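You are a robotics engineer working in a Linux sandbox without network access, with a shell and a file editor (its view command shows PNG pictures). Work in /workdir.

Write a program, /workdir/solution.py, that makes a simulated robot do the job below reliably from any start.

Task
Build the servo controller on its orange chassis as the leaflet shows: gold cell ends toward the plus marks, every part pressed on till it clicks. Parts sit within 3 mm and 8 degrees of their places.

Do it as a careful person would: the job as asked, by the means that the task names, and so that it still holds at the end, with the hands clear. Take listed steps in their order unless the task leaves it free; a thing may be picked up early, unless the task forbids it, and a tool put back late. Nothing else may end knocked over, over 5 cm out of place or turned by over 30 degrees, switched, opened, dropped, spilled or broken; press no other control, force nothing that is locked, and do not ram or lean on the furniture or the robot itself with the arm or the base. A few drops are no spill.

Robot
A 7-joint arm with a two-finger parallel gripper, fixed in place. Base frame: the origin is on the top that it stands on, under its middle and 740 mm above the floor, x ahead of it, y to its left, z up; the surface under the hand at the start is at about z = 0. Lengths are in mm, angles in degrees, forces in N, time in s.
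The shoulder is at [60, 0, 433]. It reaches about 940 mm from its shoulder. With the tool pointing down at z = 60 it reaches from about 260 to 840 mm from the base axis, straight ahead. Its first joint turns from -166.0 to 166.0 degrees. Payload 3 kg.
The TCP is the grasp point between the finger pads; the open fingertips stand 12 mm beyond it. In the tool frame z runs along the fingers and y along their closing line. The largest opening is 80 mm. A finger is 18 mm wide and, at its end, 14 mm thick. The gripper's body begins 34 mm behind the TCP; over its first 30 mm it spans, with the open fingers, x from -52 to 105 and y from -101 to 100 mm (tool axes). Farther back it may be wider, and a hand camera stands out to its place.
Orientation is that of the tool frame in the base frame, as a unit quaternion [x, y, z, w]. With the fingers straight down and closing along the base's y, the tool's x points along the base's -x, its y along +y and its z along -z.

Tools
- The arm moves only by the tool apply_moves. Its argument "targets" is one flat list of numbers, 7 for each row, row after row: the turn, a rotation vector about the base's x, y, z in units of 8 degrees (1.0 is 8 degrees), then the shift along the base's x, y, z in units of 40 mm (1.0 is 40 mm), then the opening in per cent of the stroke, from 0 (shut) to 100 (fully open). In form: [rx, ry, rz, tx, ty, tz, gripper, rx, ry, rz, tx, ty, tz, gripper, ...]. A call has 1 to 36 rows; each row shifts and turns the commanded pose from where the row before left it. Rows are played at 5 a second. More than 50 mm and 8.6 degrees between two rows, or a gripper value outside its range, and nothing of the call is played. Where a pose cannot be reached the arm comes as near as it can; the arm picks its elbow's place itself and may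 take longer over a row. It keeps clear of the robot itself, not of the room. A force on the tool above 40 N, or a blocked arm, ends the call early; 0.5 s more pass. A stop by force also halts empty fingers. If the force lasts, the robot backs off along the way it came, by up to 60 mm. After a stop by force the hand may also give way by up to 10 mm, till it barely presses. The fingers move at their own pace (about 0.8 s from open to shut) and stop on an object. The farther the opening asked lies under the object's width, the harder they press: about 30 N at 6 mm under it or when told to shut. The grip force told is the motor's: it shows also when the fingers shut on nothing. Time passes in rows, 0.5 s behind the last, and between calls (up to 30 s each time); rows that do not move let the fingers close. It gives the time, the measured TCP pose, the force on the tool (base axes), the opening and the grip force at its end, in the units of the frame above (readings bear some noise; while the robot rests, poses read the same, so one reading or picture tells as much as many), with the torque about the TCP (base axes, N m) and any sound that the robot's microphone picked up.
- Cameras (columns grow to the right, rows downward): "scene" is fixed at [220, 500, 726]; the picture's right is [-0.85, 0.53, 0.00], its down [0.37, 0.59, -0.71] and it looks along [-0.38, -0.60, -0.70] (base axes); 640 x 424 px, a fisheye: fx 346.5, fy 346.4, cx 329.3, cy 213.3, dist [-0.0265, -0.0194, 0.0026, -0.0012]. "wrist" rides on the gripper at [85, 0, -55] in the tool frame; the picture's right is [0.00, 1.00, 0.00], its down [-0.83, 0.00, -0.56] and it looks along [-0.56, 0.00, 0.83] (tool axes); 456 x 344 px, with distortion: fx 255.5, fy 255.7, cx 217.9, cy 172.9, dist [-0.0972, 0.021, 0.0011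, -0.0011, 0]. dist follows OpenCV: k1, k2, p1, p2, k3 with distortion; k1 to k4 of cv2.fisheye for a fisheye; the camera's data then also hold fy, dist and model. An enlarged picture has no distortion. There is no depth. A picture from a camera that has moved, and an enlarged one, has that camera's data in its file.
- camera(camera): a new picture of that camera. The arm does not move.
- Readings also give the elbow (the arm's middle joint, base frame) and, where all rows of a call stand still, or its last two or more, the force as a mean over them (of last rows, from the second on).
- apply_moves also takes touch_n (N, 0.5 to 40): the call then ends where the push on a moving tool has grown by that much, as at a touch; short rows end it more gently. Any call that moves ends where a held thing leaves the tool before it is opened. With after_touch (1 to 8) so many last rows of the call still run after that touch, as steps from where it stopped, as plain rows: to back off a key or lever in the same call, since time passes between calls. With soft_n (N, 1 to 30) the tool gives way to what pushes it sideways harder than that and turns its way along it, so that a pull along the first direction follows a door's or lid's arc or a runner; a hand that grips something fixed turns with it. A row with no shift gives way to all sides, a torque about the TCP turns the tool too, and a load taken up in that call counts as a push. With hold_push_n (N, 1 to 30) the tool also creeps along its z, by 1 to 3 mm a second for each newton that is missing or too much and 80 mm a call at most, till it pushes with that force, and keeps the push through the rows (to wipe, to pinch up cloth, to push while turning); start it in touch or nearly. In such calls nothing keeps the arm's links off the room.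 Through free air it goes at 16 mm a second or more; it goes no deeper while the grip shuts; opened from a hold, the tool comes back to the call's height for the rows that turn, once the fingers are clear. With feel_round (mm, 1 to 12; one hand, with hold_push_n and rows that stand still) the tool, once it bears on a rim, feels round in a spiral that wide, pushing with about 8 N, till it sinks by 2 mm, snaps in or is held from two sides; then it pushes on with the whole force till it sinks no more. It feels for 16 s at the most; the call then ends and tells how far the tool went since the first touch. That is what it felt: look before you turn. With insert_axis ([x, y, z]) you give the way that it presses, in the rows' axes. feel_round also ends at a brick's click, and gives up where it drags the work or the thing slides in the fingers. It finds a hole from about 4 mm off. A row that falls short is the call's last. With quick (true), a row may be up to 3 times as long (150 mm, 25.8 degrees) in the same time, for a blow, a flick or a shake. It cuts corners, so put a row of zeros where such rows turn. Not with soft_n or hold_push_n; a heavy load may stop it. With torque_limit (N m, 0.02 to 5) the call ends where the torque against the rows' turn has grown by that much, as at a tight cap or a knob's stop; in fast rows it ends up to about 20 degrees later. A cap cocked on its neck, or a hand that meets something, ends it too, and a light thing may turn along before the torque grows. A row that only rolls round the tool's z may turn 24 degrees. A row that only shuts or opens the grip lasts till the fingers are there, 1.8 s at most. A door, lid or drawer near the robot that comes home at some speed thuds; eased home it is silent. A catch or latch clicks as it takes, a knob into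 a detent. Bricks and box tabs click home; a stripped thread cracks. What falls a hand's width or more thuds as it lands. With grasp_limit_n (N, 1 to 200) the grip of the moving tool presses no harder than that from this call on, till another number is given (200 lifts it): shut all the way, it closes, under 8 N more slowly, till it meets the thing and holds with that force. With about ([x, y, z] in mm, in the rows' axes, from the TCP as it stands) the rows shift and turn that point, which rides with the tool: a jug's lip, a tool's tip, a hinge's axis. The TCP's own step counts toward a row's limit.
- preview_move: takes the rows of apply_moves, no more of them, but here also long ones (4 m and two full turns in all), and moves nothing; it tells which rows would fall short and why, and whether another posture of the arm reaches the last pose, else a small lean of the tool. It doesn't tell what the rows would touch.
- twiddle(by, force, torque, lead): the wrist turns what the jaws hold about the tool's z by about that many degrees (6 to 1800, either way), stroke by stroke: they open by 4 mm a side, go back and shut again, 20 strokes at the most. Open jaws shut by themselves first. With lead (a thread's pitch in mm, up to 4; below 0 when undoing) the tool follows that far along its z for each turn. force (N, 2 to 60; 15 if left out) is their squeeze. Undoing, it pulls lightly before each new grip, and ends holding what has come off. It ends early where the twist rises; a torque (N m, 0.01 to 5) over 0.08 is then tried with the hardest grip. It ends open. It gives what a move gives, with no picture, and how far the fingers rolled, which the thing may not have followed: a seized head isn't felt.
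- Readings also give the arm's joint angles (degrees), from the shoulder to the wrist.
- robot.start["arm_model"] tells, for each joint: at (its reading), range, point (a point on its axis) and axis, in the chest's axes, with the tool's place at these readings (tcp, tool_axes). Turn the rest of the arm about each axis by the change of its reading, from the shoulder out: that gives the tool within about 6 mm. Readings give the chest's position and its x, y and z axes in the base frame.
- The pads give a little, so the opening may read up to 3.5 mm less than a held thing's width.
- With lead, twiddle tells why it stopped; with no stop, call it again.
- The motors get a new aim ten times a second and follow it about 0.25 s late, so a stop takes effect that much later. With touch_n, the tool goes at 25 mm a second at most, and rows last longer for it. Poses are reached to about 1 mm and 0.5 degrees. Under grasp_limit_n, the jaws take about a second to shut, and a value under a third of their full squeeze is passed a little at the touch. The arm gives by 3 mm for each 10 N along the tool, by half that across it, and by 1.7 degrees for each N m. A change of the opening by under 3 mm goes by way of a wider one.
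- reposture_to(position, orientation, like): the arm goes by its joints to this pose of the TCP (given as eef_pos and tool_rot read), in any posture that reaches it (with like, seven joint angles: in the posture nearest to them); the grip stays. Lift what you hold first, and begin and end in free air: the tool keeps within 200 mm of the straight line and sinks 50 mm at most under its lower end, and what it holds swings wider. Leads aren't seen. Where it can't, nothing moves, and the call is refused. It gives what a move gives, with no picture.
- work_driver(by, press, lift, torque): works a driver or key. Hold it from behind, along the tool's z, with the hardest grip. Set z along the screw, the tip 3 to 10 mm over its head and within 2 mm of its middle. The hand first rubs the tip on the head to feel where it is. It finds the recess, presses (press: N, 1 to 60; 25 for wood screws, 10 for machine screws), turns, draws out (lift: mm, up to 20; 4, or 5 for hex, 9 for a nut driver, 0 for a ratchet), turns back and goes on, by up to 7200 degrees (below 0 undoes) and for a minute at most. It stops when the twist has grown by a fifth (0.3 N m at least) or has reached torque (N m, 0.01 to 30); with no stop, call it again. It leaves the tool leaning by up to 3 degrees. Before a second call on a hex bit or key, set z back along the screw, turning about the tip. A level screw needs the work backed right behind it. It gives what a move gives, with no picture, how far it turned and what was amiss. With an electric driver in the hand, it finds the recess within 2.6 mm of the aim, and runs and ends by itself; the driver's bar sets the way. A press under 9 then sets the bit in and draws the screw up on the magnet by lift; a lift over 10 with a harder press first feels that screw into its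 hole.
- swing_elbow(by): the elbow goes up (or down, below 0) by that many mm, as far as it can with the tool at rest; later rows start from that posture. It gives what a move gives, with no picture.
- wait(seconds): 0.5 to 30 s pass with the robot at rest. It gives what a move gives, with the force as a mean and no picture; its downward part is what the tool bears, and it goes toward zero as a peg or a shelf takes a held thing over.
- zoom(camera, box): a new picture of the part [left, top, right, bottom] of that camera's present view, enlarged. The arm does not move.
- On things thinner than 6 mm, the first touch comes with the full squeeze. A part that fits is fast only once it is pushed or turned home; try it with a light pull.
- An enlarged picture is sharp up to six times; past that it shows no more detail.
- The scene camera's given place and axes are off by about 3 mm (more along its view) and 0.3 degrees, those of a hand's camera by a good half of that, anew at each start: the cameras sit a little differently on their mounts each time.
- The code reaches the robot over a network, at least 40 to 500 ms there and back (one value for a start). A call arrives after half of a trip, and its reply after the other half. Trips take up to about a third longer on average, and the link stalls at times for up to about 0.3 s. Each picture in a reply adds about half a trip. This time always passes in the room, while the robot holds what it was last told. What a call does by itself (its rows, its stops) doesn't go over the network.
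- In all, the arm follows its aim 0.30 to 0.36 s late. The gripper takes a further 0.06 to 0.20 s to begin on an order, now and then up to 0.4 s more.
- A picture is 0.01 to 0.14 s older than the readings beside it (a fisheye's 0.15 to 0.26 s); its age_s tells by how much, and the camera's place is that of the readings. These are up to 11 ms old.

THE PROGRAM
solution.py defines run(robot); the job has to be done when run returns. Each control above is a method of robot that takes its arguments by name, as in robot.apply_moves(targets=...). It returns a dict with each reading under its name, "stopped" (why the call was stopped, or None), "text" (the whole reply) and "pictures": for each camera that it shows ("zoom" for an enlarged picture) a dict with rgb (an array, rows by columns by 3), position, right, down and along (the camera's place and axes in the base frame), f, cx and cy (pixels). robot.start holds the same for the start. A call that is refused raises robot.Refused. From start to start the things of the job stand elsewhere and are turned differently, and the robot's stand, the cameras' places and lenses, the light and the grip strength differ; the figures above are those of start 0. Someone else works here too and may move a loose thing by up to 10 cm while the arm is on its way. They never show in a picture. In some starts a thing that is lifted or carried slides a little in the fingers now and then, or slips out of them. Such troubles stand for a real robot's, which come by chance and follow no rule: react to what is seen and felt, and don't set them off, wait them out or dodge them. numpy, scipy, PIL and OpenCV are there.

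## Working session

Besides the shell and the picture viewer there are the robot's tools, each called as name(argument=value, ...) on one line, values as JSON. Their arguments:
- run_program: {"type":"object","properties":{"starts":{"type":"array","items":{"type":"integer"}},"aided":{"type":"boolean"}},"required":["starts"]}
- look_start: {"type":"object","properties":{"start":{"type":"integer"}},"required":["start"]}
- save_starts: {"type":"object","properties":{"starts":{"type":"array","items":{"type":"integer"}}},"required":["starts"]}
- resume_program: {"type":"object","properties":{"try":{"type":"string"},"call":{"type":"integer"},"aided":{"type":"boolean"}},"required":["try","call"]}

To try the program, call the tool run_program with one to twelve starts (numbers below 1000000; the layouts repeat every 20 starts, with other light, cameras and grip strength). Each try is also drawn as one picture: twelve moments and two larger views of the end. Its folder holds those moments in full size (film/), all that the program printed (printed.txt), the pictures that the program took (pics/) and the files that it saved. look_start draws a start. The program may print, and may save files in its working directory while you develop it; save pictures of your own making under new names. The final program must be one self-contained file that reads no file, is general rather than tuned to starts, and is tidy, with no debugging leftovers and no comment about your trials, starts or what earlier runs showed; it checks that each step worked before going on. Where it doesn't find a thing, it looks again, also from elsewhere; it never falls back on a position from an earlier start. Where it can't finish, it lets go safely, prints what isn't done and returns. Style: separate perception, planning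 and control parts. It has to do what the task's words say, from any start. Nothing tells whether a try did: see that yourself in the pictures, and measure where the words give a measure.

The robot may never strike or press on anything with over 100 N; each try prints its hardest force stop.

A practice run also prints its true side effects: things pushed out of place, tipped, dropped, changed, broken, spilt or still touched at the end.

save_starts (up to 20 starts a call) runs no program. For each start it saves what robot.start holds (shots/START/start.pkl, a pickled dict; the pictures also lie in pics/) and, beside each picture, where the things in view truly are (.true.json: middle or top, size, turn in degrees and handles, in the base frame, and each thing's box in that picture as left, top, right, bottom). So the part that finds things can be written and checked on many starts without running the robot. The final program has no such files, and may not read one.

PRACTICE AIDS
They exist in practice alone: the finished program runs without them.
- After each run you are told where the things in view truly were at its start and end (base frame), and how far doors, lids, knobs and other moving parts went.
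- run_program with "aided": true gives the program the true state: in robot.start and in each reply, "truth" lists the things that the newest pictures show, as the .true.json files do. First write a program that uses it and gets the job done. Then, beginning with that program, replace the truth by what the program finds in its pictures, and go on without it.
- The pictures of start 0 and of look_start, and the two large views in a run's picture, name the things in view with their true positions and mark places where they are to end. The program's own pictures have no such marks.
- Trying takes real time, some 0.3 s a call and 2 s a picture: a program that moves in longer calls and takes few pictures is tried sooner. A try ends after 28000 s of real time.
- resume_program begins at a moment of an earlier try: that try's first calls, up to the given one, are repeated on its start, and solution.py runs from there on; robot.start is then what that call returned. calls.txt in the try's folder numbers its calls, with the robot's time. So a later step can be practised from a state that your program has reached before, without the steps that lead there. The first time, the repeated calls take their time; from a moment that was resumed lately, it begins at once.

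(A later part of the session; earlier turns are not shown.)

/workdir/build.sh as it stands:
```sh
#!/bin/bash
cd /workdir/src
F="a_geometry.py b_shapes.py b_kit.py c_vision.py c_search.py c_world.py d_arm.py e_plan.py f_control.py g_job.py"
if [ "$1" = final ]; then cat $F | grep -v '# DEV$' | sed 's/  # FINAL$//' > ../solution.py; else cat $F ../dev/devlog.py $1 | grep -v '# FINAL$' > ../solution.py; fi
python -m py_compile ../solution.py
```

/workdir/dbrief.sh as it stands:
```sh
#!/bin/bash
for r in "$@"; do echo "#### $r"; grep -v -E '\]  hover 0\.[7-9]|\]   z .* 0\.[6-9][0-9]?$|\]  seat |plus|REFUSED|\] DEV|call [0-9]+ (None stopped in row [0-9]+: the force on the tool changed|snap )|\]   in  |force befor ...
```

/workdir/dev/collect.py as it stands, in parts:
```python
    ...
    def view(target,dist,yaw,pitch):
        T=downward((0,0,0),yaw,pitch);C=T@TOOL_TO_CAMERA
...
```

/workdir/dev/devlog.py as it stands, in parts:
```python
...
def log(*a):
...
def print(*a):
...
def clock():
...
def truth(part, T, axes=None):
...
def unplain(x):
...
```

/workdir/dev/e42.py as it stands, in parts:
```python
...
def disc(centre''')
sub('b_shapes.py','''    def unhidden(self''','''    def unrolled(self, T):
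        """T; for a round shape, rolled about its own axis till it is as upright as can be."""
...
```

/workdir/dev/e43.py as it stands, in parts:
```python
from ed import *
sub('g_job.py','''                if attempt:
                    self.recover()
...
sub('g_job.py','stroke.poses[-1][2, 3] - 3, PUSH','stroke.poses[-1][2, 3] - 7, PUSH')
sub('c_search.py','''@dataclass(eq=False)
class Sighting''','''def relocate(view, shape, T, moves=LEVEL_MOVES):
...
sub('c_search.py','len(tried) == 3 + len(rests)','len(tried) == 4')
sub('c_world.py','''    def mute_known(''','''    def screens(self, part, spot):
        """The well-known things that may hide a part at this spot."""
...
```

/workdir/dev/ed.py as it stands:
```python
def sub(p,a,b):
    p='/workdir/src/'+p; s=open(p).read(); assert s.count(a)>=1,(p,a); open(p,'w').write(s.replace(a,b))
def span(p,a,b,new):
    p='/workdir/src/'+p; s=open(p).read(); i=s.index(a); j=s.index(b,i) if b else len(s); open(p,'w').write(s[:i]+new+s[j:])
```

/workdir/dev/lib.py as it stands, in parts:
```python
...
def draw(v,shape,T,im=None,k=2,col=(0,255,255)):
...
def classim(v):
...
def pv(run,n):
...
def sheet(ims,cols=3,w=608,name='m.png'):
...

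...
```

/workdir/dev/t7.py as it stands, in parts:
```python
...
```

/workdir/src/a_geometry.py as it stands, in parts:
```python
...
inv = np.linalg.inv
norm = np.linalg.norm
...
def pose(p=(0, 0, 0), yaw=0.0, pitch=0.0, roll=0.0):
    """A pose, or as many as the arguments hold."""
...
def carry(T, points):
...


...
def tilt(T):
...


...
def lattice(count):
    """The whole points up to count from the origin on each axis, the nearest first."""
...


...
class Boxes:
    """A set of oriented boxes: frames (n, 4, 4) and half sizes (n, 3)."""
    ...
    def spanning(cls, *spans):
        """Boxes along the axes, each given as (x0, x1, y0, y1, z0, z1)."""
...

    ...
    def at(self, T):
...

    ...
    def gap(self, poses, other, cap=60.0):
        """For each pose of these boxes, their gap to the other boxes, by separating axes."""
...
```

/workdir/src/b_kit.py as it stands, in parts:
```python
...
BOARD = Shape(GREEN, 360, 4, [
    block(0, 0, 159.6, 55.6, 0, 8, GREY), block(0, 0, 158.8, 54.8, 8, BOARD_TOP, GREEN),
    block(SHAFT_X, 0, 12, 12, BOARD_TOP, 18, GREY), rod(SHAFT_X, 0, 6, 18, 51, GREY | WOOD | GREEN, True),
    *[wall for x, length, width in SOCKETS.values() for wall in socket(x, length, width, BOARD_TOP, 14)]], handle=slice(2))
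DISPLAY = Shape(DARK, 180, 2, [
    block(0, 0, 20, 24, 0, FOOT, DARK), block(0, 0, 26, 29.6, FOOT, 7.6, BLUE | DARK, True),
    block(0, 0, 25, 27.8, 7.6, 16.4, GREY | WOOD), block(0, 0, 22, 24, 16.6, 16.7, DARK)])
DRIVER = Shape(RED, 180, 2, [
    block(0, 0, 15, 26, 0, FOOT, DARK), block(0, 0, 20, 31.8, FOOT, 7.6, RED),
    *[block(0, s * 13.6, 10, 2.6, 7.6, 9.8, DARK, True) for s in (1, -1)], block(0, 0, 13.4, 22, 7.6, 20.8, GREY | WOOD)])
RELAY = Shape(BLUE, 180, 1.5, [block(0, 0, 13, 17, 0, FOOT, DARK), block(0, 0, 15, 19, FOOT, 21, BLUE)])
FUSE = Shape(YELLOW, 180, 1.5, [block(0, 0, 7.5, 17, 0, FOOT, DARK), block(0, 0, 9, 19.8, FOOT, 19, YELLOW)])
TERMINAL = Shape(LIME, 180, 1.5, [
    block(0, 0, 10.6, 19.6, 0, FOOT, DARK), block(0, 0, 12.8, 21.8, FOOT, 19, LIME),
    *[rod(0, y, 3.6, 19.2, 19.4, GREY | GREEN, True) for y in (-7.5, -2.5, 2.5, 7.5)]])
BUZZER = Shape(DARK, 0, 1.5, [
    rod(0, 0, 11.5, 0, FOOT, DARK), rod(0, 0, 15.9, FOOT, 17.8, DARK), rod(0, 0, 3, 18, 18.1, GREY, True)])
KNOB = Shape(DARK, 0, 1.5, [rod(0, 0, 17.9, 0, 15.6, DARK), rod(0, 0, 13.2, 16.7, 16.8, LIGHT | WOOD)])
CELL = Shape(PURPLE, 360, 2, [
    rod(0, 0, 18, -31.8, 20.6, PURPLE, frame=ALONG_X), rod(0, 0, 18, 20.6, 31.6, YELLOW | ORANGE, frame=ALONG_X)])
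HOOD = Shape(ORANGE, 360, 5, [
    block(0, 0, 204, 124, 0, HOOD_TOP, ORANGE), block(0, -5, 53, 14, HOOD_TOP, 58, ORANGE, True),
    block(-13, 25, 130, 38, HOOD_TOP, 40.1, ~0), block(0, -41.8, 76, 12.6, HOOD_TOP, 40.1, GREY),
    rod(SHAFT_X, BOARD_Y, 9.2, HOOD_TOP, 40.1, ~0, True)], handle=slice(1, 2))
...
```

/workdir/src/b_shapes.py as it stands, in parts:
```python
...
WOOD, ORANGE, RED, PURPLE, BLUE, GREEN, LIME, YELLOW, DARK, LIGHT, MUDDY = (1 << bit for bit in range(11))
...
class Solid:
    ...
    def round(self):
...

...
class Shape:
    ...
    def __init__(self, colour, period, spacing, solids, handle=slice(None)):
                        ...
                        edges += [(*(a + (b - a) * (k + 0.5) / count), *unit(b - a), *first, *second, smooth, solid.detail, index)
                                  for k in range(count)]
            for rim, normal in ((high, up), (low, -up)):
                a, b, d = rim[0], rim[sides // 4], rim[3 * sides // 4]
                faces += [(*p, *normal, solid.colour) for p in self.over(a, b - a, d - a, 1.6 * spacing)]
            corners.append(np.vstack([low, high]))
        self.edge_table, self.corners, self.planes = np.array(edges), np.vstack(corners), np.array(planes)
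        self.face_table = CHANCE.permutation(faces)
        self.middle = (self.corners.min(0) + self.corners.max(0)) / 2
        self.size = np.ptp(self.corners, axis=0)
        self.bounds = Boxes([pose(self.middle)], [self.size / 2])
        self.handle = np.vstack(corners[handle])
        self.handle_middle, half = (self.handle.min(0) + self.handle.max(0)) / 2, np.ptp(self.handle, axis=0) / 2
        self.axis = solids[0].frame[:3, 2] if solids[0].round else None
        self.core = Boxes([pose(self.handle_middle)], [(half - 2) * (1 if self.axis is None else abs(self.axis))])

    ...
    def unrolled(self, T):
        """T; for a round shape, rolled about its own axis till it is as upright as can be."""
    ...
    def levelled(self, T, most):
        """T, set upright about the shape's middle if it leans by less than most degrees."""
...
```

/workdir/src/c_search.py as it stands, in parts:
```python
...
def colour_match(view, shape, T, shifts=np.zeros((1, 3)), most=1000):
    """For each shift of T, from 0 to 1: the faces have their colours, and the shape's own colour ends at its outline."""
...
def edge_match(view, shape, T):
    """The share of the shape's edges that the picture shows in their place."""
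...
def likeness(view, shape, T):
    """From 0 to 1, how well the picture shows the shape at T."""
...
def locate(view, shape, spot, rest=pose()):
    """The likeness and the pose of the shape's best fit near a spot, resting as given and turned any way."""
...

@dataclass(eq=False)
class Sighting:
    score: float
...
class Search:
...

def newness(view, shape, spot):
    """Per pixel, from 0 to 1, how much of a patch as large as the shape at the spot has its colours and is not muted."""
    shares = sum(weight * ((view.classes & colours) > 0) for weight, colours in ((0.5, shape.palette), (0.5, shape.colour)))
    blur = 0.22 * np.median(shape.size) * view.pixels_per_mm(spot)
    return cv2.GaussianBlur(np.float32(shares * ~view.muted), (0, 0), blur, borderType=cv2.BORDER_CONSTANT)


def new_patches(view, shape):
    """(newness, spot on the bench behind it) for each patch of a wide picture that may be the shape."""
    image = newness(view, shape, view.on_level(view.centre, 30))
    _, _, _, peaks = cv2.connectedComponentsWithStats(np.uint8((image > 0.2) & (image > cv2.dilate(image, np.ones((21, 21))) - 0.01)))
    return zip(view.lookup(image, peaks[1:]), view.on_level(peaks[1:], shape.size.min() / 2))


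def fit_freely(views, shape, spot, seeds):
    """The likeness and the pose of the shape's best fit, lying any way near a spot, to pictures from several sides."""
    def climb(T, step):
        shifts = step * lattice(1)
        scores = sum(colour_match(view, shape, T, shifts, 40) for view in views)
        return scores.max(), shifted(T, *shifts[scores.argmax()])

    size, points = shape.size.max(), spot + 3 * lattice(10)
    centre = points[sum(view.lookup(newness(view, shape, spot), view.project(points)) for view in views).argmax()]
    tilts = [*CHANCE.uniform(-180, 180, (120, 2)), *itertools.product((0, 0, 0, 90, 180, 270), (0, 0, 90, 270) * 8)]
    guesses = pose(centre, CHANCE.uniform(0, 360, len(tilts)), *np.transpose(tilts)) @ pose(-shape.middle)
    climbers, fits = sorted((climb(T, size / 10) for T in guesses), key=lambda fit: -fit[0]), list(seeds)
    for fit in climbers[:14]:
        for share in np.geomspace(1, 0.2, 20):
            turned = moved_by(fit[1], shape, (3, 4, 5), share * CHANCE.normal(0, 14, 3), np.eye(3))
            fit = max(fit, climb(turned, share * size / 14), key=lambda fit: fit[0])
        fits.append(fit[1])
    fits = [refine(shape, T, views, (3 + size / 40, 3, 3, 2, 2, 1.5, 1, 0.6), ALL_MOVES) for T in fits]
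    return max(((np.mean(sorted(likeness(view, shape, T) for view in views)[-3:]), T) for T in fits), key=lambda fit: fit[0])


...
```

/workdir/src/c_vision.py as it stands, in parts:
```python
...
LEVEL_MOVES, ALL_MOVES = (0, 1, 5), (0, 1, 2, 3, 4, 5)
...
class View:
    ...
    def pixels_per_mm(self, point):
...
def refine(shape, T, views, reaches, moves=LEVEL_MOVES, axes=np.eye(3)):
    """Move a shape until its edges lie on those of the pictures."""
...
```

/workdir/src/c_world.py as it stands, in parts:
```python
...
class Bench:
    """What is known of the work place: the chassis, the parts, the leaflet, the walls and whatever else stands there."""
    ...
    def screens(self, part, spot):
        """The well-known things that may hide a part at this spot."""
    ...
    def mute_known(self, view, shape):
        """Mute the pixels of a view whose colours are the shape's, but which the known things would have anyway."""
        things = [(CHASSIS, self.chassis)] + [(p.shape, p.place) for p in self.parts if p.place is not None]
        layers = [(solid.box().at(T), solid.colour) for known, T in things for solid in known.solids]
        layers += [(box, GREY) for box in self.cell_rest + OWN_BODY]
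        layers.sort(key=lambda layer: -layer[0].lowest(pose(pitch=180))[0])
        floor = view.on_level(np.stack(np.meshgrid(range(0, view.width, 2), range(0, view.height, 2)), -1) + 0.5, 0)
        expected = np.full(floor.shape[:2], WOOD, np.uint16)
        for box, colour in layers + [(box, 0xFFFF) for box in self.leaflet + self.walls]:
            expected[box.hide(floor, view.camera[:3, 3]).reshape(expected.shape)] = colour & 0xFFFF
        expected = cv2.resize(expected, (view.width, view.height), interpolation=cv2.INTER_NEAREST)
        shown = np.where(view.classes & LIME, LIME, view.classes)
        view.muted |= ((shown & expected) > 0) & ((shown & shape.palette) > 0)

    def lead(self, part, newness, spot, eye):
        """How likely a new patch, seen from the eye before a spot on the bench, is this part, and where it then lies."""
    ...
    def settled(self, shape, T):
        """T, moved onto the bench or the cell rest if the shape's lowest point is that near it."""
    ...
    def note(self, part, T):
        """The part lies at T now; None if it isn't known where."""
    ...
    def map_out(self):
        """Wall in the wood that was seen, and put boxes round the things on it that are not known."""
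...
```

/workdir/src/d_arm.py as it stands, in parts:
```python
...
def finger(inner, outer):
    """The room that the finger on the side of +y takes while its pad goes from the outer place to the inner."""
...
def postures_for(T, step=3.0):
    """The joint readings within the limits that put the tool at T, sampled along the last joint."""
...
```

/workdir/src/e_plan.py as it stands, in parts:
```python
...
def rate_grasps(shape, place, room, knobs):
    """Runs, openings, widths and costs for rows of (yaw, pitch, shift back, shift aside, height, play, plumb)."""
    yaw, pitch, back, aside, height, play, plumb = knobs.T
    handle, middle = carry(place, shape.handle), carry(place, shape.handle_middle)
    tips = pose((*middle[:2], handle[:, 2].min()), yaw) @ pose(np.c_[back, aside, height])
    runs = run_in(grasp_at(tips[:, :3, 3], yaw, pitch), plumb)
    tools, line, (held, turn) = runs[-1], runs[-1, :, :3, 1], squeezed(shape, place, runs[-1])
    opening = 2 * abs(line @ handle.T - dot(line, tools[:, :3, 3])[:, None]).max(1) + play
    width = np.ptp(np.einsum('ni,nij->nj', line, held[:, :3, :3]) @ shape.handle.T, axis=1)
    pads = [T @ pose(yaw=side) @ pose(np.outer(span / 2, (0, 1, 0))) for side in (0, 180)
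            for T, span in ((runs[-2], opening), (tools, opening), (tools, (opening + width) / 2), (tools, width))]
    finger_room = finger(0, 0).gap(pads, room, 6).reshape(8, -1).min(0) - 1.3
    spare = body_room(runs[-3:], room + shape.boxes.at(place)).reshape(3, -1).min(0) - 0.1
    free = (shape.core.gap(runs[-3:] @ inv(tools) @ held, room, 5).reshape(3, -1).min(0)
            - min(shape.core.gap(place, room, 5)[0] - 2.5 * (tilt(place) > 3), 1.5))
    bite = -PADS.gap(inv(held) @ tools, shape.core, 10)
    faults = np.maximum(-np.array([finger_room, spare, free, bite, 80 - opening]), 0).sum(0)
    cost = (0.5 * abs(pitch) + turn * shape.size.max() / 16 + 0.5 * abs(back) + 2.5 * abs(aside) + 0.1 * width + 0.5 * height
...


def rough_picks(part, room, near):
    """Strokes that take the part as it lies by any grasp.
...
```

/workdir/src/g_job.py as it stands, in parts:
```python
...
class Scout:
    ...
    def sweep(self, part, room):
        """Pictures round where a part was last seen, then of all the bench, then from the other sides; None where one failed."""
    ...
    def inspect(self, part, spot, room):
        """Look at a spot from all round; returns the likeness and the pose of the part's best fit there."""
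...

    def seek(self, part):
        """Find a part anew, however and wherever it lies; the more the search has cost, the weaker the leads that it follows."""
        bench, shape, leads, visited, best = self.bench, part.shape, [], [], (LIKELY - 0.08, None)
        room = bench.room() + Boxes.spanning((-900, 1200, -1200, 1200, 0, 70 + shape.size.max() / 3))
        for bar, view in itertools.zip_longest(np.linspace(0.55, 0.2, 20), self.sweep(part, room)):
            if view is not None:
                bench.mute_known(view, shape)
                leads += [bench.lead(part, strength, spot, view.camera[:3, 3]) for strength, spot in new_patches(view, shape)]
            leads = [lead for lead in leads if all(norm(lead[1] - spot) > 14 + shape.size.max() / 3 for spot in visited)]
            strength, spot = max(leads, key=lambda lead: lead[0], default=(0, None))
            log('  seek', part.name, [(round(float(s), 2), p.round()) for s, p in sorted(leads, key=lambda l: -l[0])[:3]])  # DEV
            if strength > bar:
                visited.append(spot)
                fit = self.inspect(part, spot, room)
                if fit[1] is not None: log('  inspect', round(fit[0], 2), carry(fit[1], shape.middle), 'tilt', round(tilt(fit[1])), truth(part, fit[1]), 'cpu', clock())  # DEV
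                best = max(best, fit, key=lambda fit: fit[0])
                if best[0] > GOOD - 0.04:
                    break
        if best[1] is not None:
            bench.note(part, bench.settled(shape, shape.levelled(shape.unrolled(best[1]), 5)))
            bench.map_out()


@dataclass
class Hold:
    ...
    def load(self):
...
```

```bash
cd /workdir; cp -r src src_bak6; cd dev; export OMP_NUM_THREADS=1; export PYTHONPATH=.:$PYTHONPATH
cat > e50.py <<'E'
from ed import *
sub('b_shapes.py',"""        self.middle = (self.corners.min(0)""","""        self.colour_share = np.mean(self.face_table[:, 6].astype(int) & colour > 0)
        self.middle = (self.corners.min(0)""")
span('c_search.py',"def newness(","def new_patches",'''def newness(view, shape, spot):
    """Per pixel, from 0 to 1, how much of a patch as large as the shape at the spot has its colours and is not muted."""
    blur = 0.22 * np.median(shape.size) * view.pixels_per_mm(spot)
    patches = (np.float32(((view.classes & colours) > 0) & ~view.muted) for colours in (shape.palette, shape.colour))
    any_colour, own_colour = (cv2.GaussianBlur(patch, (0, 0), blur, borderType=cv2.BORDER_CONSTANT) for patch in patches)
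    return (any_colour + np.minimum(own_colour / shape.colour_share, 1)) / 2


''')
sub('c_world.py',"""= colour & 0xFFFF""","""= (colour | RED * (colour == ORANGE)) & 0xFFFF""")
sub('c_search.py',"""    size, points = shape.size.max(), spot + 3 * lattice(10)
""","""    size, points = shape.size.max(), spot + 3 * lattice(10)
    points = points[points[:, 2] > shape.size.min() / 2 - 2]
""")
E
python e50.py
cat > t35.py <<'E'
from t7 import *
def insp(folder,n):
    d=pickle.load(open(f'/workdir/runs/{folder}/i{n}.pkl','rb'))
    B=Bench((0,0),(0,0,0)); B.__dict__.update({k: unplain(v) for k,v in d['bench'].items()})
    part=next(p for p in B.parts if p.name==d['part']); return B,part,d
if __name__=='__main__':
    print([round(s.colour_share,2) for s in (BOARD,DISPLAY,DRIVER,RELAY,FUSE,TERMINAL,BUZZER,KNOB,CELL,HOOD)])
    r='039_start52'
    for i,ns,true in ((125,(114,115,116,117,126),(382,-176)),(271,(262,263,272),(310,-279)),(421,(412,413,422,423),(-54,-372))):
        B,part,d=insp(r,i); part.last_seen=np.r_[true,0]+(20,20,0)
        for n in ns:
            v=pv(r,n)
            if not v.distortion.any(): continue
            B.mute_known(v,part.shape)
            L=sorted([B.lead(part,s,p,v.camera[:3,3]) for s,p in new_patches(v,part.shape)],key=lambda l:-l[0])[:4]
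            print(n,[(round(float(s),2),round(norm(p[:2]-true))) for s,p in L])
    for i in (256,405,421,78,100):
        B,part,d=insp(r,i); views=[pv(r,n) for n in d['pics']]
        for v in views: v.screens=B.screens(part,d['spot']); B.mute_known(v,part.shape)
        s,T=fit_freely(views,part.shape,d['spot'],[]); print(i,d['spot'],round(s,2),carry(T,part.shape.middle),tilt(T))
E
python t35.py
```

```text
[np.float64(0.4), np.float64(1.0), np.float64(0.33), np.float64(0.69), np.float64(0.69), np.float64(0.66), np.float64(1.0), np.float64(0.75), np.float64(0.74), np.float64(0.97)]
114 [(0.67, 4), (0.36, 157), (0.18, 167), (0.16, 149)]
115 [(0.48, 6), (0.46, 156), (0.35, 185), (0.24, 483)]
116 [(0.41, 4), (0.36, 160), (0.29, 161), (0.23, 107)]
117 [(0.71, 157), (0.64, 180), (0.43, 5), (0.35, 83)]
126 [(0.71, 157), (0.55, 183), (0.46, 3), (0.25, 663)]
263 [(0.56, 6), (0.54, 228), (0.45, 278), (0.42, 210)]
272 [(0.55, 175), (0.48, 107), (0.4, 6), (0.29, 184)]
412 [(0.85, 6), (-0.03, 248), (-0.14, 267)]
413 [(0.74, 11), (0.25, 344), (-0.14, 263)]
422 [(0.34, 1111), (0.29, 951), (0.2, 869), (0.16, 352)]
423 [(0.64, 451), (0.62, 11), (0.58, 535), (0.23, 349)]
256 [ 379.67 -179.39   10.  ] 0.86 [ 382.41 -175.57    8.85] 104.94943105690211
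405 [ 312.45 -282.71   10.  ] 0.86 [ 309.59 -279.02    8.96] 104.77464295079244
421 [ -51.25 -376.39   10.  ] 0.52 [ -44.82 -378.14    7.58] 97.21548430211628
78 [333.04 -83.48  25.5 ] 0.47 [305.28 -93.84  38.29] 68.05703788482121
100 [356.93 -39.58  39.7 ] 0.8 [357.45 -47.19  47.67] 1.0903741792384212
```

```bash
cd /workdir/dev; export OMP_NUM_THREADS=1; export PYTHONPATH=.:$PYTHONPATH
cat > t36.py <<'E'
from t35 import *
r='039_start52'
B,part,d=insp(r,421); views=[pv(r,n) for n in d['pics']]
t=[x for x in d['truth'] if x['name']==part.name][0]; print(t)
T=pose((*t['centre'][:2],0),t['yaw'])
ims=[]
for v in views:
    v.screens=B.screens(part,d['spot']); B.mute_known(v,part.shape)
    print(likeness(v,part.shape,T),colour_match(v,part.shape,T),edge_match(v,part.shape,T))
T=refine(part.shape,T,views,(3,2,1.5,1,.6),ALL_MOVES); print([likeness(v,part.shape,T) for v in views])
for v in views:
    im=classim(v); im[v.muted]=(0,200,200); ims.append(im)
sheet([draw(v,part.shape,T) for v in views]+ims,4,w=400)
E
python t36.py
```

```text
{'name': 'driver module', 'centre': [-54.0, -372.0, 11.0], 'size': [20.0, 32.0, 21.0], 'yaw': 117.0, 'tilt': 0, 'foot_top_z': [0.0, 21.0]}
0.8180833221125904 [0.9] 0.7474055392209342
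0.6244413436232681 [0.94] 0.4136453572390305
0.8547896990453606 [0.92] 0.7942264281775793
0.49031566824576406 [0.86] 0.27831962519799053
[0.8458907928161794, 0.878908219175184, 0.7865276146295268, 0.8981879605338828]
```

View /workdir/dev/m.png

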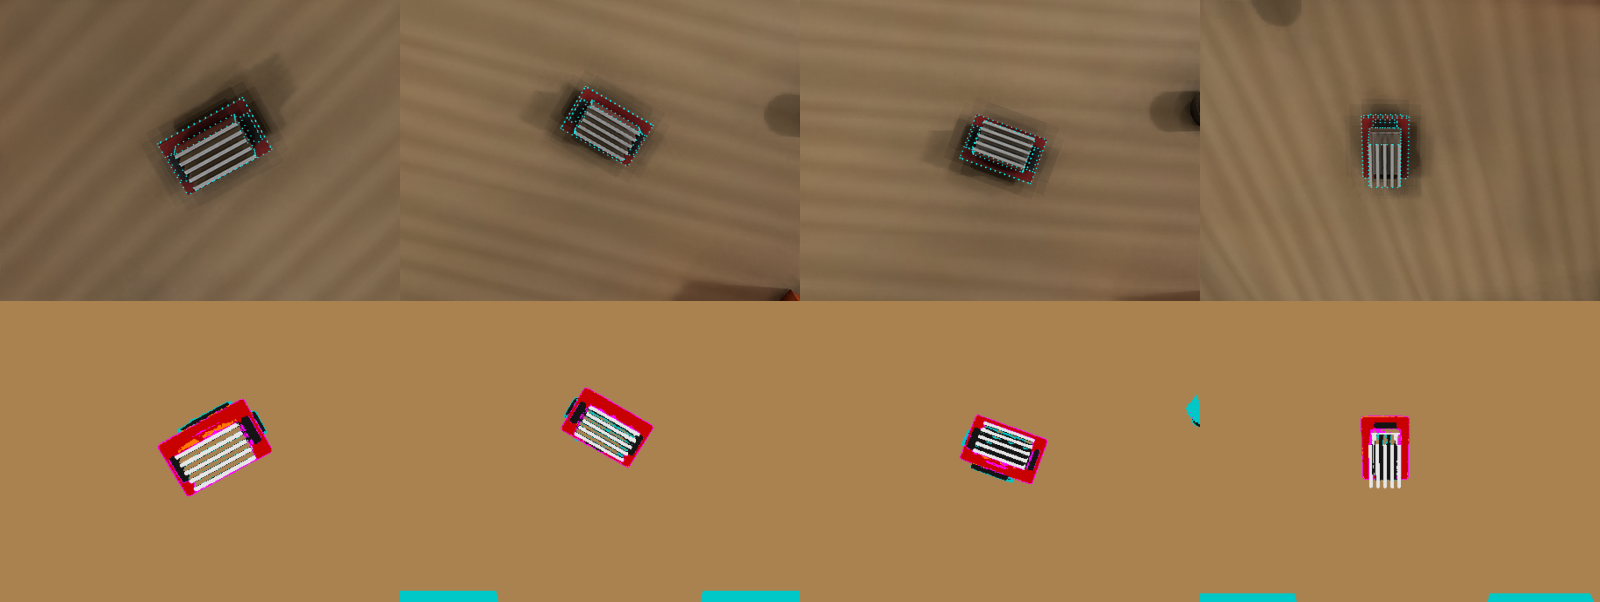

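```bash
cd /workdir/dev; export OMP_NUM_THREADS=1; export PYTHONPATH=.:$PYTHONPATH
cat > e51.py <<'E'
from ed import *
sub('c_search.py',"""    climbers, fits = sorted((climb(T, size / 10) for T in guesses), key=lambda fit: -fit[0]), list(seeds)
""","""    climbers = sorted((climb(T, size / 10) for T in guesses), key=lambda fit: -fit[0])
    fits = seeds + [T for score, T in (locate(view, shape, centre) for view in views) if score > 0.4]
""")
span('g_job.py',"    def seek(self, part):","@dataclass\nclass Hold",'''    def seek(self, part):
        """Find a part anew, however and wherever it lies. The longer that takes, the weaker the leads that are followed."""
        bench, shape, visited, best = self.bench, part.shape, [], (0.0, None)
        room = bench.room() + Boxes.spanning((-900, 1200, -1200, 1200, 0, 70 + shape.size.max() / 3))
        seat = carry(bench.chassis @ part.seat, shape.middle)
        leads = [(0.6, seat)] if part.last_seen is not None and norm((part.last_seen - seat)[:2]) < 15 else []
        for bar, view in itertools.zip_longest(np.linspace(0.55, 0.2, 20), self.sweep(part, room)):
            if view is not None:
                bench.mute_known(view, shape)
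                leads += [bench.lead(part, strength, spot, view.camera[:3, 3]) for strength, spot in new_patches(view, shape)]
            leads = [lead for lead in leads if all(norm(lead[1] - spot) > 14 + shape.size.max() / 3 for spot in visited)]
            strength, spot = max(leads, key=lambda lead: lead[0], default=(0, None))
            log('  seek', part.name, [(round(float(s), 2), p.round()) for s, p in sorted(leads, key=lambda l: -l[0])[:3]])  # DEV
            if strength > bar:
                visited.append(spot)
                fit = self.inspect(part, spot, room)
                if fit[1] is not None: log('  inspect', round(fit[0], 2), carry(fit[1], shape.middle), 'tilt', round(tilt(fit[1])), truth(part, fit[1]), 'cpu', clock())  # DEV
                best = max(best, fit, key=lambda fit: fit[0])
            if best[0] > 0.53 + 0.35 * bar:
                bench.note(part, bench.settled(shape, shape.levelled(shape.unrolled(best[1]), 5)))
                return bench.map_out()


''')
E
python e51.py; python t35.py | tail -5; cd ..; N=400 ./dbrief.sh 039_start52 | grep -n -A32 '== hood' | cut -c1-170
```

```text
256 [ 379.67 -179.39   10.  ] 0.86 [ 382.41 -175.57    8.85] 104.94943105690211
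405 [ 312.45 -282.71   10.  ] 0.86 [ 309.59 -279.02    8.96] 104.77464295079244
421 [ -51.25 -376.39   10.  ] 0.87 [ -53.96 -372.53   10.91] 0.5669121641610249
78 [333.04 -83.48  25.5 ] 0.47 [305.28 -93.84  38.29] 68.05703788482121
100 [356.93 -39.58  39.7 ] 0.8 [357.45 -47.19  47.67] 1.0903741792384212
152:[1089] == hood cpu 950 call 2759
153-[1095] call 2777 None the held thing left the tool; the commanded pose is now the measured one [0.3 0.2 0.6]
154-[1095] ! the arm was stopped: the held thing left the tool; the commanded pose is now the measured one.
155-[1096] TRUTH []
156-[1105] inspect 0.95 [ 149.5 -423.9 30. ] tilt 0 T[ 0.5 -0.1 -1. ] yaw -0.3 tilt 0 cpu 961
157-[1111] DROP hood high [-120.6 -56.3 152.4]
158-[1112] TRUTH [('controller hood', array([-139.8, -60.9, 46.1]), 11)]
159-[1121] inspect 0.43 [265. -11.8 16.4] tilt 62 T[88. 68.8 29.6] yaw -117.6 tilt 11 cpu 980
160-[1130] inspect 0.92 [352.4 56.9 47.2] tilt 11 T[ 0.6 0.1 -1.2] yaw -0.1 tilt 11 cpu 995
161-[1134] ! the fingers met something.
162-[1138] ! the fingers met something.
163-[1142] ! the fingers met something.
164-[1146] ! the fingers met something.
165-[1150] ! the fingers met something.
166-[1154] ! the fingers met something.
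167-[1154] GAVE UP the hood would not go on
168-[1155] TRUTH []
169-[1155] == knob cpu 1023 call 2945
170-[1161] DROP knob low [69.6 23.1 94.5]
171-[1161] call 2969 pop None [ 0.5 -0.2 1.5]
172-[1162] TRUTH [('controller hood', array([-137.7, -61.6, 47.1]), 12), ('knob', array([66.5, 24.3, 75.1]), 0)]
173-[1171] inspect 0.55 [318.8 -69.1 28.6] tilt 91 T[-51.8 -79.9 46.4] yaw -0.0 tilt 0 cpu 1032
174-[1180] inspect 0.39 [ 299.7 -146.1 35. ] tilt 176 T[-32.7 -2.9 40. ] yaw 0.0 tilt 0 cpu 1039
175-[1189] inspect 0.51 [580.1 298.3 25.2] tilt 89 T[-313.1 -447.3 49.8] yaw -0.0 tilt 0 cpu 1046
176-[1198] inspect 0.59 [318.9 -66.5 24.5] tilt 164 T[-51.9 -82.5 50.5] yaw 0.0 tilt 0 cpu 1053
177-[1207] inspect 0.52 [346.5 -97.8 27.4] tilt 143 T[-79.5 -51.2 47.6] yaw -0.0 tilt 0 cpu 1059
178-[1216] inspect 0.87 [ 267.1 -149.3 75. ] tilt 0 T[-0.1 0.3 -0. ] yaw 0.0 tilt 0 cpu 1065
179-[1222] ! another part has popped off.
180-[1222] park at [ 284. -304.] lean 0
181-[1222] press main board [-0.5 -0.2 -7.2] [-0. -0. 0.2] 0
182-[1222] press display module [ 0.6 -0. -7.3] [ 0.1 0.1 -0.2] 0
183-[1222] press driver module [ 0.1 0.7 -8. ] [ 0.1 0.2 -0.2] 0
184-[1222] press relay [-0.2 0.2 -7.4] [-0.1 -0.1 -0. ] 0
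```

```bash
cd /workdir/dev; export OMP_NUM_THREADS=1; export PYTHONPATH=.:$PYTHONPATH
cat > e52.py <<'E'
from ed import *
sub('b_shapes.py',"""        self.handle = np.vstack(corners[handle])
""","""        self.handle = np.vstack(corners[handle])
        self.beside_handle = Boxes(*(np.delete(array, handle, 0) for array in (self.boxes.frames, self.boxes.halves)))
""")
sub('e_plan.py',"finger(0, 0).gap(pads, room, 6)","finger(0, 0).gap(pads, room + shape.beside_handle.at(place), 6)")
E
python e52.py
cat > t37.py <<'E'
from t35 import *
B,part,d=insp('039_start52',1130); views=[pv('039_start52',n) for n in d['pics']]
for v in views: v.screens=B.screens(part,d['spot']); B.mute_known(v,part.shape)
s,T=fit_freely(views,part.shape,d['spot'],[]); part.place=T; print(s,tilt(T))
q=postures_for(views[0].tool)[0]
for p in rough_picks(part,B.room(part,True),q)[:4]: print(round(p.cost),p.opening,(inv(T)@p.poses[-1])[:3])
E
python t37.py; cd ..; ./build.sh
```

```text
0.9247851620678526 11.387832884455426
84 69.73329388461377 [[ 0.01  1.   -0.06  1.  ]
 [ 1.   -0.01 -0.09 -3.97]
 [-0.09 -0.06 -0.99 60.39]]
84 69.60935009260868 [[ 0.01  1.   -0.06  0.97]
 [ 1.   -0.01 -0.07 -4.34]
 [-0.07 -0.06 -1.   60.03]]
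87 72.26609715737254 [[ 0.01  1.   -0.06 -0.94]
 [ 1.   -0.01 -0.07 -4.31]
 [-0.07 -0.06 -1.   60.15]]
91 64.51044409234439 [[ 0.01  1.   -0.06  0.78]
 [ 1.   -0.01  0.01 -5.51]
 [ 0.01 -0.06 -1.   58.75]]
```

run_program(starts=[53,54,55,56,57,58,59], aided=true)

```text
start 53: the program ran to its end; ended at 953 s after 704 calls; force stops 0; side effects: none; picture: runs/040_start53/film.png
truly, at the start (base frame, mm): main board middle [410.0, 362.0, 26.0], turned -104.0 degrees; display module middle [313.0, 414.0, 9.0], turned 41.0 degrees; driver module middle [361.0, 180.0, 11.0], turned 172.0 degrees; relay middle [231.0, 325.0, 11.0], turned -140.0 degrees; fuse middle [40.0, 319.0, 10.0], turned 98.0 degrees; terminal block middle [117.0, 302.0, 10.0], turned -169.0 degrees; buzzer middle [289.0, 465.0, 9.0], turned 53.0 degrees; lithium cell middle [450.0, 81.0, 9.0], turned -103.0 degrees; lithium cell middle [397.0, 112.0, 9.0], turned -87.0 degrees; controller hood middle [356.0, -136.0, 29.0], turned -96.0 degrees; joint servo middle [282.0, 580.0, 16.0], turned 96.0 degrees; thumb nut middle [200.0, 565.0, 7.0], turned -90.0 degrees; servo controller leaflet middle [592.0, 109.0, 133.0], turned -92.0 degrees; index pin middle [195.0, 635.0, 33.0], turned -90.0 degrees; counterweight middle [365.0, 625.0, 7.0], turned -90.0 degrees
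truly, at the end (base frame, mm): main board middle [294.0, 150.0, 49.0], turned -90.0 degrees; display module middle [294.0, 210.0, 42.0], turned 90.0 degrees; driver module middle [294.0, 179.0, 43.0], turned -90.0 degrees; relay middle [294.0, 153.0, 44.0], turned 90.0 degrees; fuse middle [294.0, 131.0, 43.0], turned 90.0 degrees; terminal block middle [294.0, 109.0, 43.0], turned 90.0 degrees; controller hood middle [270.0, 150.0, 52.0], turned -90.0 degrees; knob middle [294.0, 83.0, 74.0], turned -52.0 degrees; cell rest middle [195.0, -30.0, 7.0], turned -90.0 degrees; servo controller leaflet middle [592.0, 109.0, 133.0], turned -92.0 degrees
The servo controller is built.

start 54: the program ran to its end; ended at 1018 s after 696 calls; force stops 0; side effects: none; picture: runs/040_start54/film.png
truly, at the start (base frame, mm): main board middle [341.0, 471.0, 26.0], turned 94.0 degrees; display module middle [170.0, 320.0, 9.0], turned 102.0 degrees; driver module middle [447.0, 138.0, 11.0], turned 62.0 degrees; relay middle [338.0, 347.0, 11.0], turned 29.0 degrees; fuse middle [430.0, 192.0, 10.0], turned -81.0 degrees; terminal block middle [290.0, 288.0, 10.0], turned 7.0 degrees; buzzer middle [373.0, 276.0, 9.0], turned -168.0 degrees; lithium cell middle [313.0, -231.0, 9.0], turned 90.0 degrees; lithium cell middle [472.0, -177.0, 9.0], turned -41.0 degrees; controller hood middle [365.0, -33.0, 29.0], turned -175.0 degrees; servo controller leaflet middle [592.0, 146.0, 133.0], turned -92.0 degrees; cell rest middle [195.0, -30.0, 7.0], turned -90.0 degrees
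truly, at the end (base frame, mm): main board middle [294.0, 150.0, 49.0], turned -90.0 degrees; display module middle [294.0, 210.0, 42.0], turned 90.0 degrees; driver module middle [294.0, 179.0, 43.0], turned 90.0 degrees; relay middle [294.0, 153.0, 44.0], turned 90.0 degrees; fuse middle [294.0, 131.0, 43.0], turned 90.0 degrees; terminal block middle [294.0, 109.0, 43.0], turned 90.0 degrees; controller hood middle [270.0, 150.0, 52.0], turned -90.0 degrees; knob middle [294.0, 83.0, 74.0], turned -53.0 degrees; cell rest middle [195.0, -30.0, 7.0], turned -90.0 degrees; servo controller leaflet middle [592.0, 146.0, 133.0], turned -92.0 degrees
Could not look at [260. 151.]: there is no clear way for the arm
The servo controller is built.

start 55: the program ran to its end; ended at 1521 s after 969 calls; force stops 0; side effects: none; picture: runs/040_start55/film.png
truly, at the start (base frame, mm): main board middle [370.0, 119.0, 26.0], turned 67.0 degrees; display module middle [387.0, -33.0, 9.0], turned -67.0 degrees; driver module middle [232.0, 161.0, 11.0], turned -45.0 degrees; relay middle [168.0, 11.0, 11.0], turned 24.0 degrees; fuse middle [433.0, -234.0, 10.0], turned -85.0 degrees; terminal block middle [287.0, 26.0, 10.0], turned -12.0 degrees; buzzer middle [396.0, -106.0, 9.0], turned -52.0 degrees; lithium cell middle [351.0, -313.0, 9.0], turned 40.0 degrees; lithium cell middle [99.0, -240.0, 13.0], turned 90.0 degrees; controller hood middle [360.0, -516.0, 29.0], turned 20.0 degrees; servo controller leaflet middle [589.0, -159.0, 133.0], turned -90.0 degrees; cell rest middle [75.0, -240.0, 7.0], turned -90.0 degrees
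truly, at the end (base frame, mm): main board middle [294.0, -150.0, 49.0], turned -90.0 degrees; display module middle [294.0, -90.0, 42.0], turned -90.0 degrees; driver module middle [294.0, -121.0, 43.0], turned -90.0 degrees; relay middle [294.0, -147.0, 44.0], turned 90.0 degrees; fuse middle [294.0, -169.0, 43.0], turned -90.0 degrees; terminal block middle [294.0, -191.0, 43.0], turned -90.0 degrees; controller hood middle [270.0, -150.0, 52.0], turned -90.0 degrees; knob middle [294.0, -217.0, 74.0], turned -32.0 degrees; cell rest middle [75.0, -240.0, 7.0], turned -90.0 degrees; servo controller leaflet middle [589.0, -159.0, 133.0], turned -90.0 degrees
truly, parts that move: lower arm link turns from -20 (shut) to 40 (open) degrees: 25 at the start, 25 to 25 on the way, 25 at the end; forearm link turns from -30 (shut) to 45 (open) degrees: 25 at the start, 25 to 25 on the way, 25 at the end; arm turret turns from -135 (shut) to 45 (open) degrees: -90 at the start, -90 to -90 on the way, -90 at the end
The buzzer is not where it was.
Trouble with the hood: there is no clear way for the arm.
Trouble with the hood: there is no clear way for the arm.
Trouble with the hood: there is no clear way for the arm.
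Trouble with the hood: there is no clear way for the arm.
Trouble with the hood: there is no clear way for the arm.
Trouble with the hood: there is no clear way for the arm.
Trouble with the hood: there is no clear way for the arm.
The servo controller is built.

start 56: the program ran to its end; ended at 1315 s after 909 calls; force stops 0; side effects: none; picture: runs/040_start56/film.png
truly, at the start (base frame, mm): main board middle [403.0, 367.0, 26.0], turned 3.0 degrees; display module middle [320.0, 232.0, 9.0], turned 144.0 degrees; driver module middle [417.0, 91.0, 11.0], turned -164.0 degrees; relay middle [113.0, 259.0, 11.0], turned 79.0 degrees; fuse middle [209.0, 182.0, 10.0], turned -165.0 degrees; terminal block middle [440.0, 186.0, 10.0], turned -1.0 degrees; lithium cell middle [204.0, -114.0, 13.0], turned -89.0 degrees; lithium cell middle [344.0, -125.0, 9.0], turned -9.0 degrees; controller hood middle [379.0, -319.0, 29.0], turned -120.0 degrees; knob middle [133.0, -185.0, 9.0], turned 15.0 degrees; servo controller leaflet middle [587.0, 84.0, 133.0], turned -92.0 degrees; cell rest middle [228.0, -114.0, 7.0], turned -89.0 degrees
truly, at the end (base frame, mm): main board middle [294.0, 50.0, 49.0], turned -90.0 degrees; display module middle [294.0, 110.0, 42.0], turned 90.0 degrees; driver module middle [294.0, 79.0, 43.0], turned 90.0 degrees; relay middle [294.0, 53.0, 44.0], turned -90.0 degrees; fuse middle [294.0, 31.0, 43.0], turned 90.0 degrees; terminal block middle [294.0, 9.0, 43.0], turned 90.0 degrees; controller hood middle [270.0, 50.0, 52.0], turned -90.0 degrees; knob middle [294.0, -17.0, 74.0], turned -24.0 degrees; cell rest middle [228.0, -114.0, 7.0], turned -90.0 degrees; servo controller leaflet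 middle [587.0, 84.0, 133.0], turned -92.0 degrees
truly, parts that move: forearm link turns from -30 (shut) to 45 (open) degrees: 25 at the start, 25 to 25 on the way, 25 at the end; lower arm link turns from -20 (shut) to 40 (open) degrees: 25 at the start, 25 to 25 on the way, 25 at the end
The main board is not where it was.
Trouble with the fuse: the arm was stopped on its way.
The fuse has slipped out of the fingers.
Trouble with the fuse: the fingers have shut.
The fuse has slipped out of the fingers.
Trouble with the first cell: the arm was stopped: the held thing left the tool; the commanded pose is now the measured one.
The first cell has slipped out of the fingers.
The servo controller is built.

start 57: the program ran to its end; ended at 1286 s after 917 calls; force stops 0; side effects: none; picture: runs/040_start57/film.png
truly, at the start (base frame, mm): main board middle [437.0, 540.0, 26.0], turned 90.0 degrees; display module middle [365.0, 274.0, 9.0], turned -13.0 degrees; driver module middle [289.0, 482.0, 11.0], turned -12.0 degrees; relay middle [369.0, 517.0, 11.0], turned 5.0 degrees; fuse middle [402.0, 137.0, 10.0], turned 49.0 degrees; terminal block middle [401.0, 382.0, 10.0], turned -150.0 degrees; buzzer middle [425.0, 333.0, 9.0], turned -50.0 degrees; lithium cell middle [277.0, 92.0, 9.0], turned -167.0 degrees; lithium cell middle [396.0, 179.0, 9.0], turned 5.0 degrees; controller hood middle [457.0, -90.0, 29.0], turned -104.0 degrees; knob middle [323.0, 31.0, 9.0], turned 16.0 degrees; servo controller leaflet middle [586.0, 250.0, 133.0], turned -90.0 degrees; cell rest middle [195.0, 70.0, 7.0], turned -90.0 degrees
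truly, at the end (base frame, mm): main board middle [294.0, 250.0, 49.0], turned -90.0 degrees; display module middle [294.0, 310.0, 42.0], turned 90.0 degrees; driver module middle [294.0, 279.0, 43.0], turned -90.0 degrees; relay middle [294.0, 253.0, 44.0], turned 90.0 degrees; fuse middle [294.0, 231.0, 43.0], turned 90.0 degrees; terminal block middle [294.0, 209.0, 43.0], turned -90.0 degrees; buzzer middle [113.0, 465.0, 8.0], turned -161.0 degrees; lithium cell middle [277.0, 92.0, 9.0], turned -167.0 degrees; lithium cell middle [396.0, 179.0, 9.0], turned 5.0 degrees; controller hood middle [457.0, -90.0, 29.0], turned -104.0 degrees; knob middle [323.0, 31.0, 9.0], turned 16.0 degrees; index pin middle [195.0, 735.0, 33.0], turned -90.0 degrees; pin stand middle [195.0, 735.0, 11.0], turned -90.0 degrees; joint servo middle [282.0, 680.0, 16.0], turned 96.0 degrees; joint servo middle [278.0, 745.0, 16.0], turned -84.0 degrees; counterweight middle [365.0, 725.0, 7.0], turned -90.0 degrees
The driver module is not where it was.
Trouble with the buzzer: the arm was stopped on its way.
The buzzer has slipped out of the fingers.
Trouble with the buzzer: the fingers met something.
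Trouble with the buzzer: the fingers met something.
Trouble with the buzzer: the fingers met something.
Trouble with the buzzer: the fingers met something.
Trouble with the buzzer: it found no way in.
Trouble with the buzzer: it did not click.
Trouble with the buzzer: it did not click.
Trouble with the buzzer: there is no clear way for the arm.
Giving up: the buzzer would not go on.
Not fitted: buzzer, first cell, second cell, hood, knob.

start 58: the program ran to its end; ended at 1065 s after 751 calls; force stops 0; side effects: none; picture: runs/040_start58/film.png
truly, at the start (base frame, mm): main board middle [677.0, 233.0, 26.0], turned -143.0 degrees; display module middle [447.0, 277.0, 9.0], turned -33.0 degrees; driver module middle [443.0, 417.0, 11.0], turned 49.0 degrees; relay middle [500.0, 43.0, 11.0], turned 34.0 degrees; fuse middle [436.0, 214.0, 10.0], turned 52.0 degrees; terminal block middle [418.0, -75.0, 10.0], turned 113.0 degrees; buzzer middle [560.0, 113.0, 9.0], turned 4.0 degrees; lithium cell middle [193.0, -1.0, 13.0], turned -142.0 degrees; lithium cell middle [282.0, -81.0, 9.0], turned -158.0 degrees; controller hood middle [214.0, -286.0, 29.0], turned -69.0 degrees; knob middle [373.0, -125.0, 9.0], turned -88.0 degrees; servo controller leaflet middle [592.0, -176.0, 133.0], turned -133.0 degrees; cell rest middle [208.0, -20.0, 7.0], turned -142.0 degrees
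truly, at the end (base frame, mm): main board middle [385.0, 40.0, 49.0], turned -135.0 degrees; display module middle [427.0, 82.0, 42.0], turned -135.0 degrees; driver module middle [405.0, 60.0, 43.0], turned 45.0 degrees; relay middle [387.0, 42.0, 44.0], turned 45.0 degrees; fuse middle [371.0, 26.0, 43.0], turned 45.0 degrees; terminal block middle [356.0, 10.0, 43.0], turned 45.0 degrees; controller hood middle [368.0, 56.0, 52.0], turned -135.0 degrees; knob middle [337.0, -8.0, 74.0], turned 141.0 degrees; cell rest middle [197.0, -17.0, 7.0], turned -159.0 degrees; servo controller leaflet middle [592.0, -176.0, 133.0], turned -133.0 degrees
Trouble with the second cell: the arm was stopped: the held thing left the tool; the commanded pose is now the measured one.
The second cell has slipped out of the fingers.
The servo controller is built.

start 59: the program ran to its end; ended at 1110 s after 697 calls; force stops 0; side effects: none; picture: runs/040_start59/film.png
truly, at the start (base frame, mm): main board middle [665.0, -37.0, 26.0], turned -126.0 degrees; display module middle [474.0, -105.0, 9.0], turned -159.0 degrees; driver module middle [399.0, 32.0, 11.0], turned -116.0 degrees; relay middle [503.0, -13.0, 11.0], turned 119.0 degrees; terminal block middle [541.0, 162.0, 10.0], turned 72.0 degrees; buzzer middle [402.0, 98.0, 9.0], turned 24.0 degrees; lithium cell middle [333.0, -208.0, 9.0], turned -29.0 degrees; lithium cell middle [88.0, -255.0, 9.0], turned 35.0 degrees; controller hood middle [199.0, -358.0, 29.0], turned 37.0 degrees; knob middle [21.0, -340.0, 9.0], turned -84.0 degrees; joint servo middle [610.0, 211.0, 16.0], turned 51.0 degrees; thumb nut middle [541.0, 258.0, 7.0], turned -135.0 degrees; index pin middle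 [587.0, 311.0, 33.0], turned -135.0 degrees; counterweight middle [700.0, 184.0, 7.0], turned -135.0 degrees; joint servo middle [653.0, 259.0, 16.0], turned -129.0 degrees; pin stand middle [587.0, 311.0, 11.0], turned -135.0 degrees
truly, at the end (base frame, mm): main board middle [314.0, -102.0, 49.0], turned -135.0 degrees; display module middle [356.0, -59.0, 42.0], turned -135.0 degrees; driver module middle [334.0, -81.0, 43.0], turned -135.0 degrees; relay middle [316.0, -100.0, 44.0], turned 45.0 degrees; fuse middle [300.0, -115.0, 43.0], turned 45.0 degrees; terminal block middle [285.0, -131.0, 43.0], turned 45.0 degrees; controller hood middle [297.0, -85.0, 52.0], turned -135.0 degrees; knob middle [267.0, -149.0, 74.0], turned -176.0 degrees; cell rest middle [117.0, -159.0, 7.0], turned -135.0 degrees; servo controller leaflet middle [494.0, -332.0, 133.0], turned -134.0 degrees
truly, parts that move: lower arm link turns from -20 (shut) to 40 (open) degrees: 25 at the start, 25 to 25 on the way, 25 at the end; forearm link turns from -30 (shut) to 45 (open) degrees: 25 at the start, 25 to 25 on the way, 25 at the end; arm turret turns from -135 (shut) to 45 (open) degrees: -90 at the start, -90 to -90 on the way, -90 at the end
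The servo controller is built.
```

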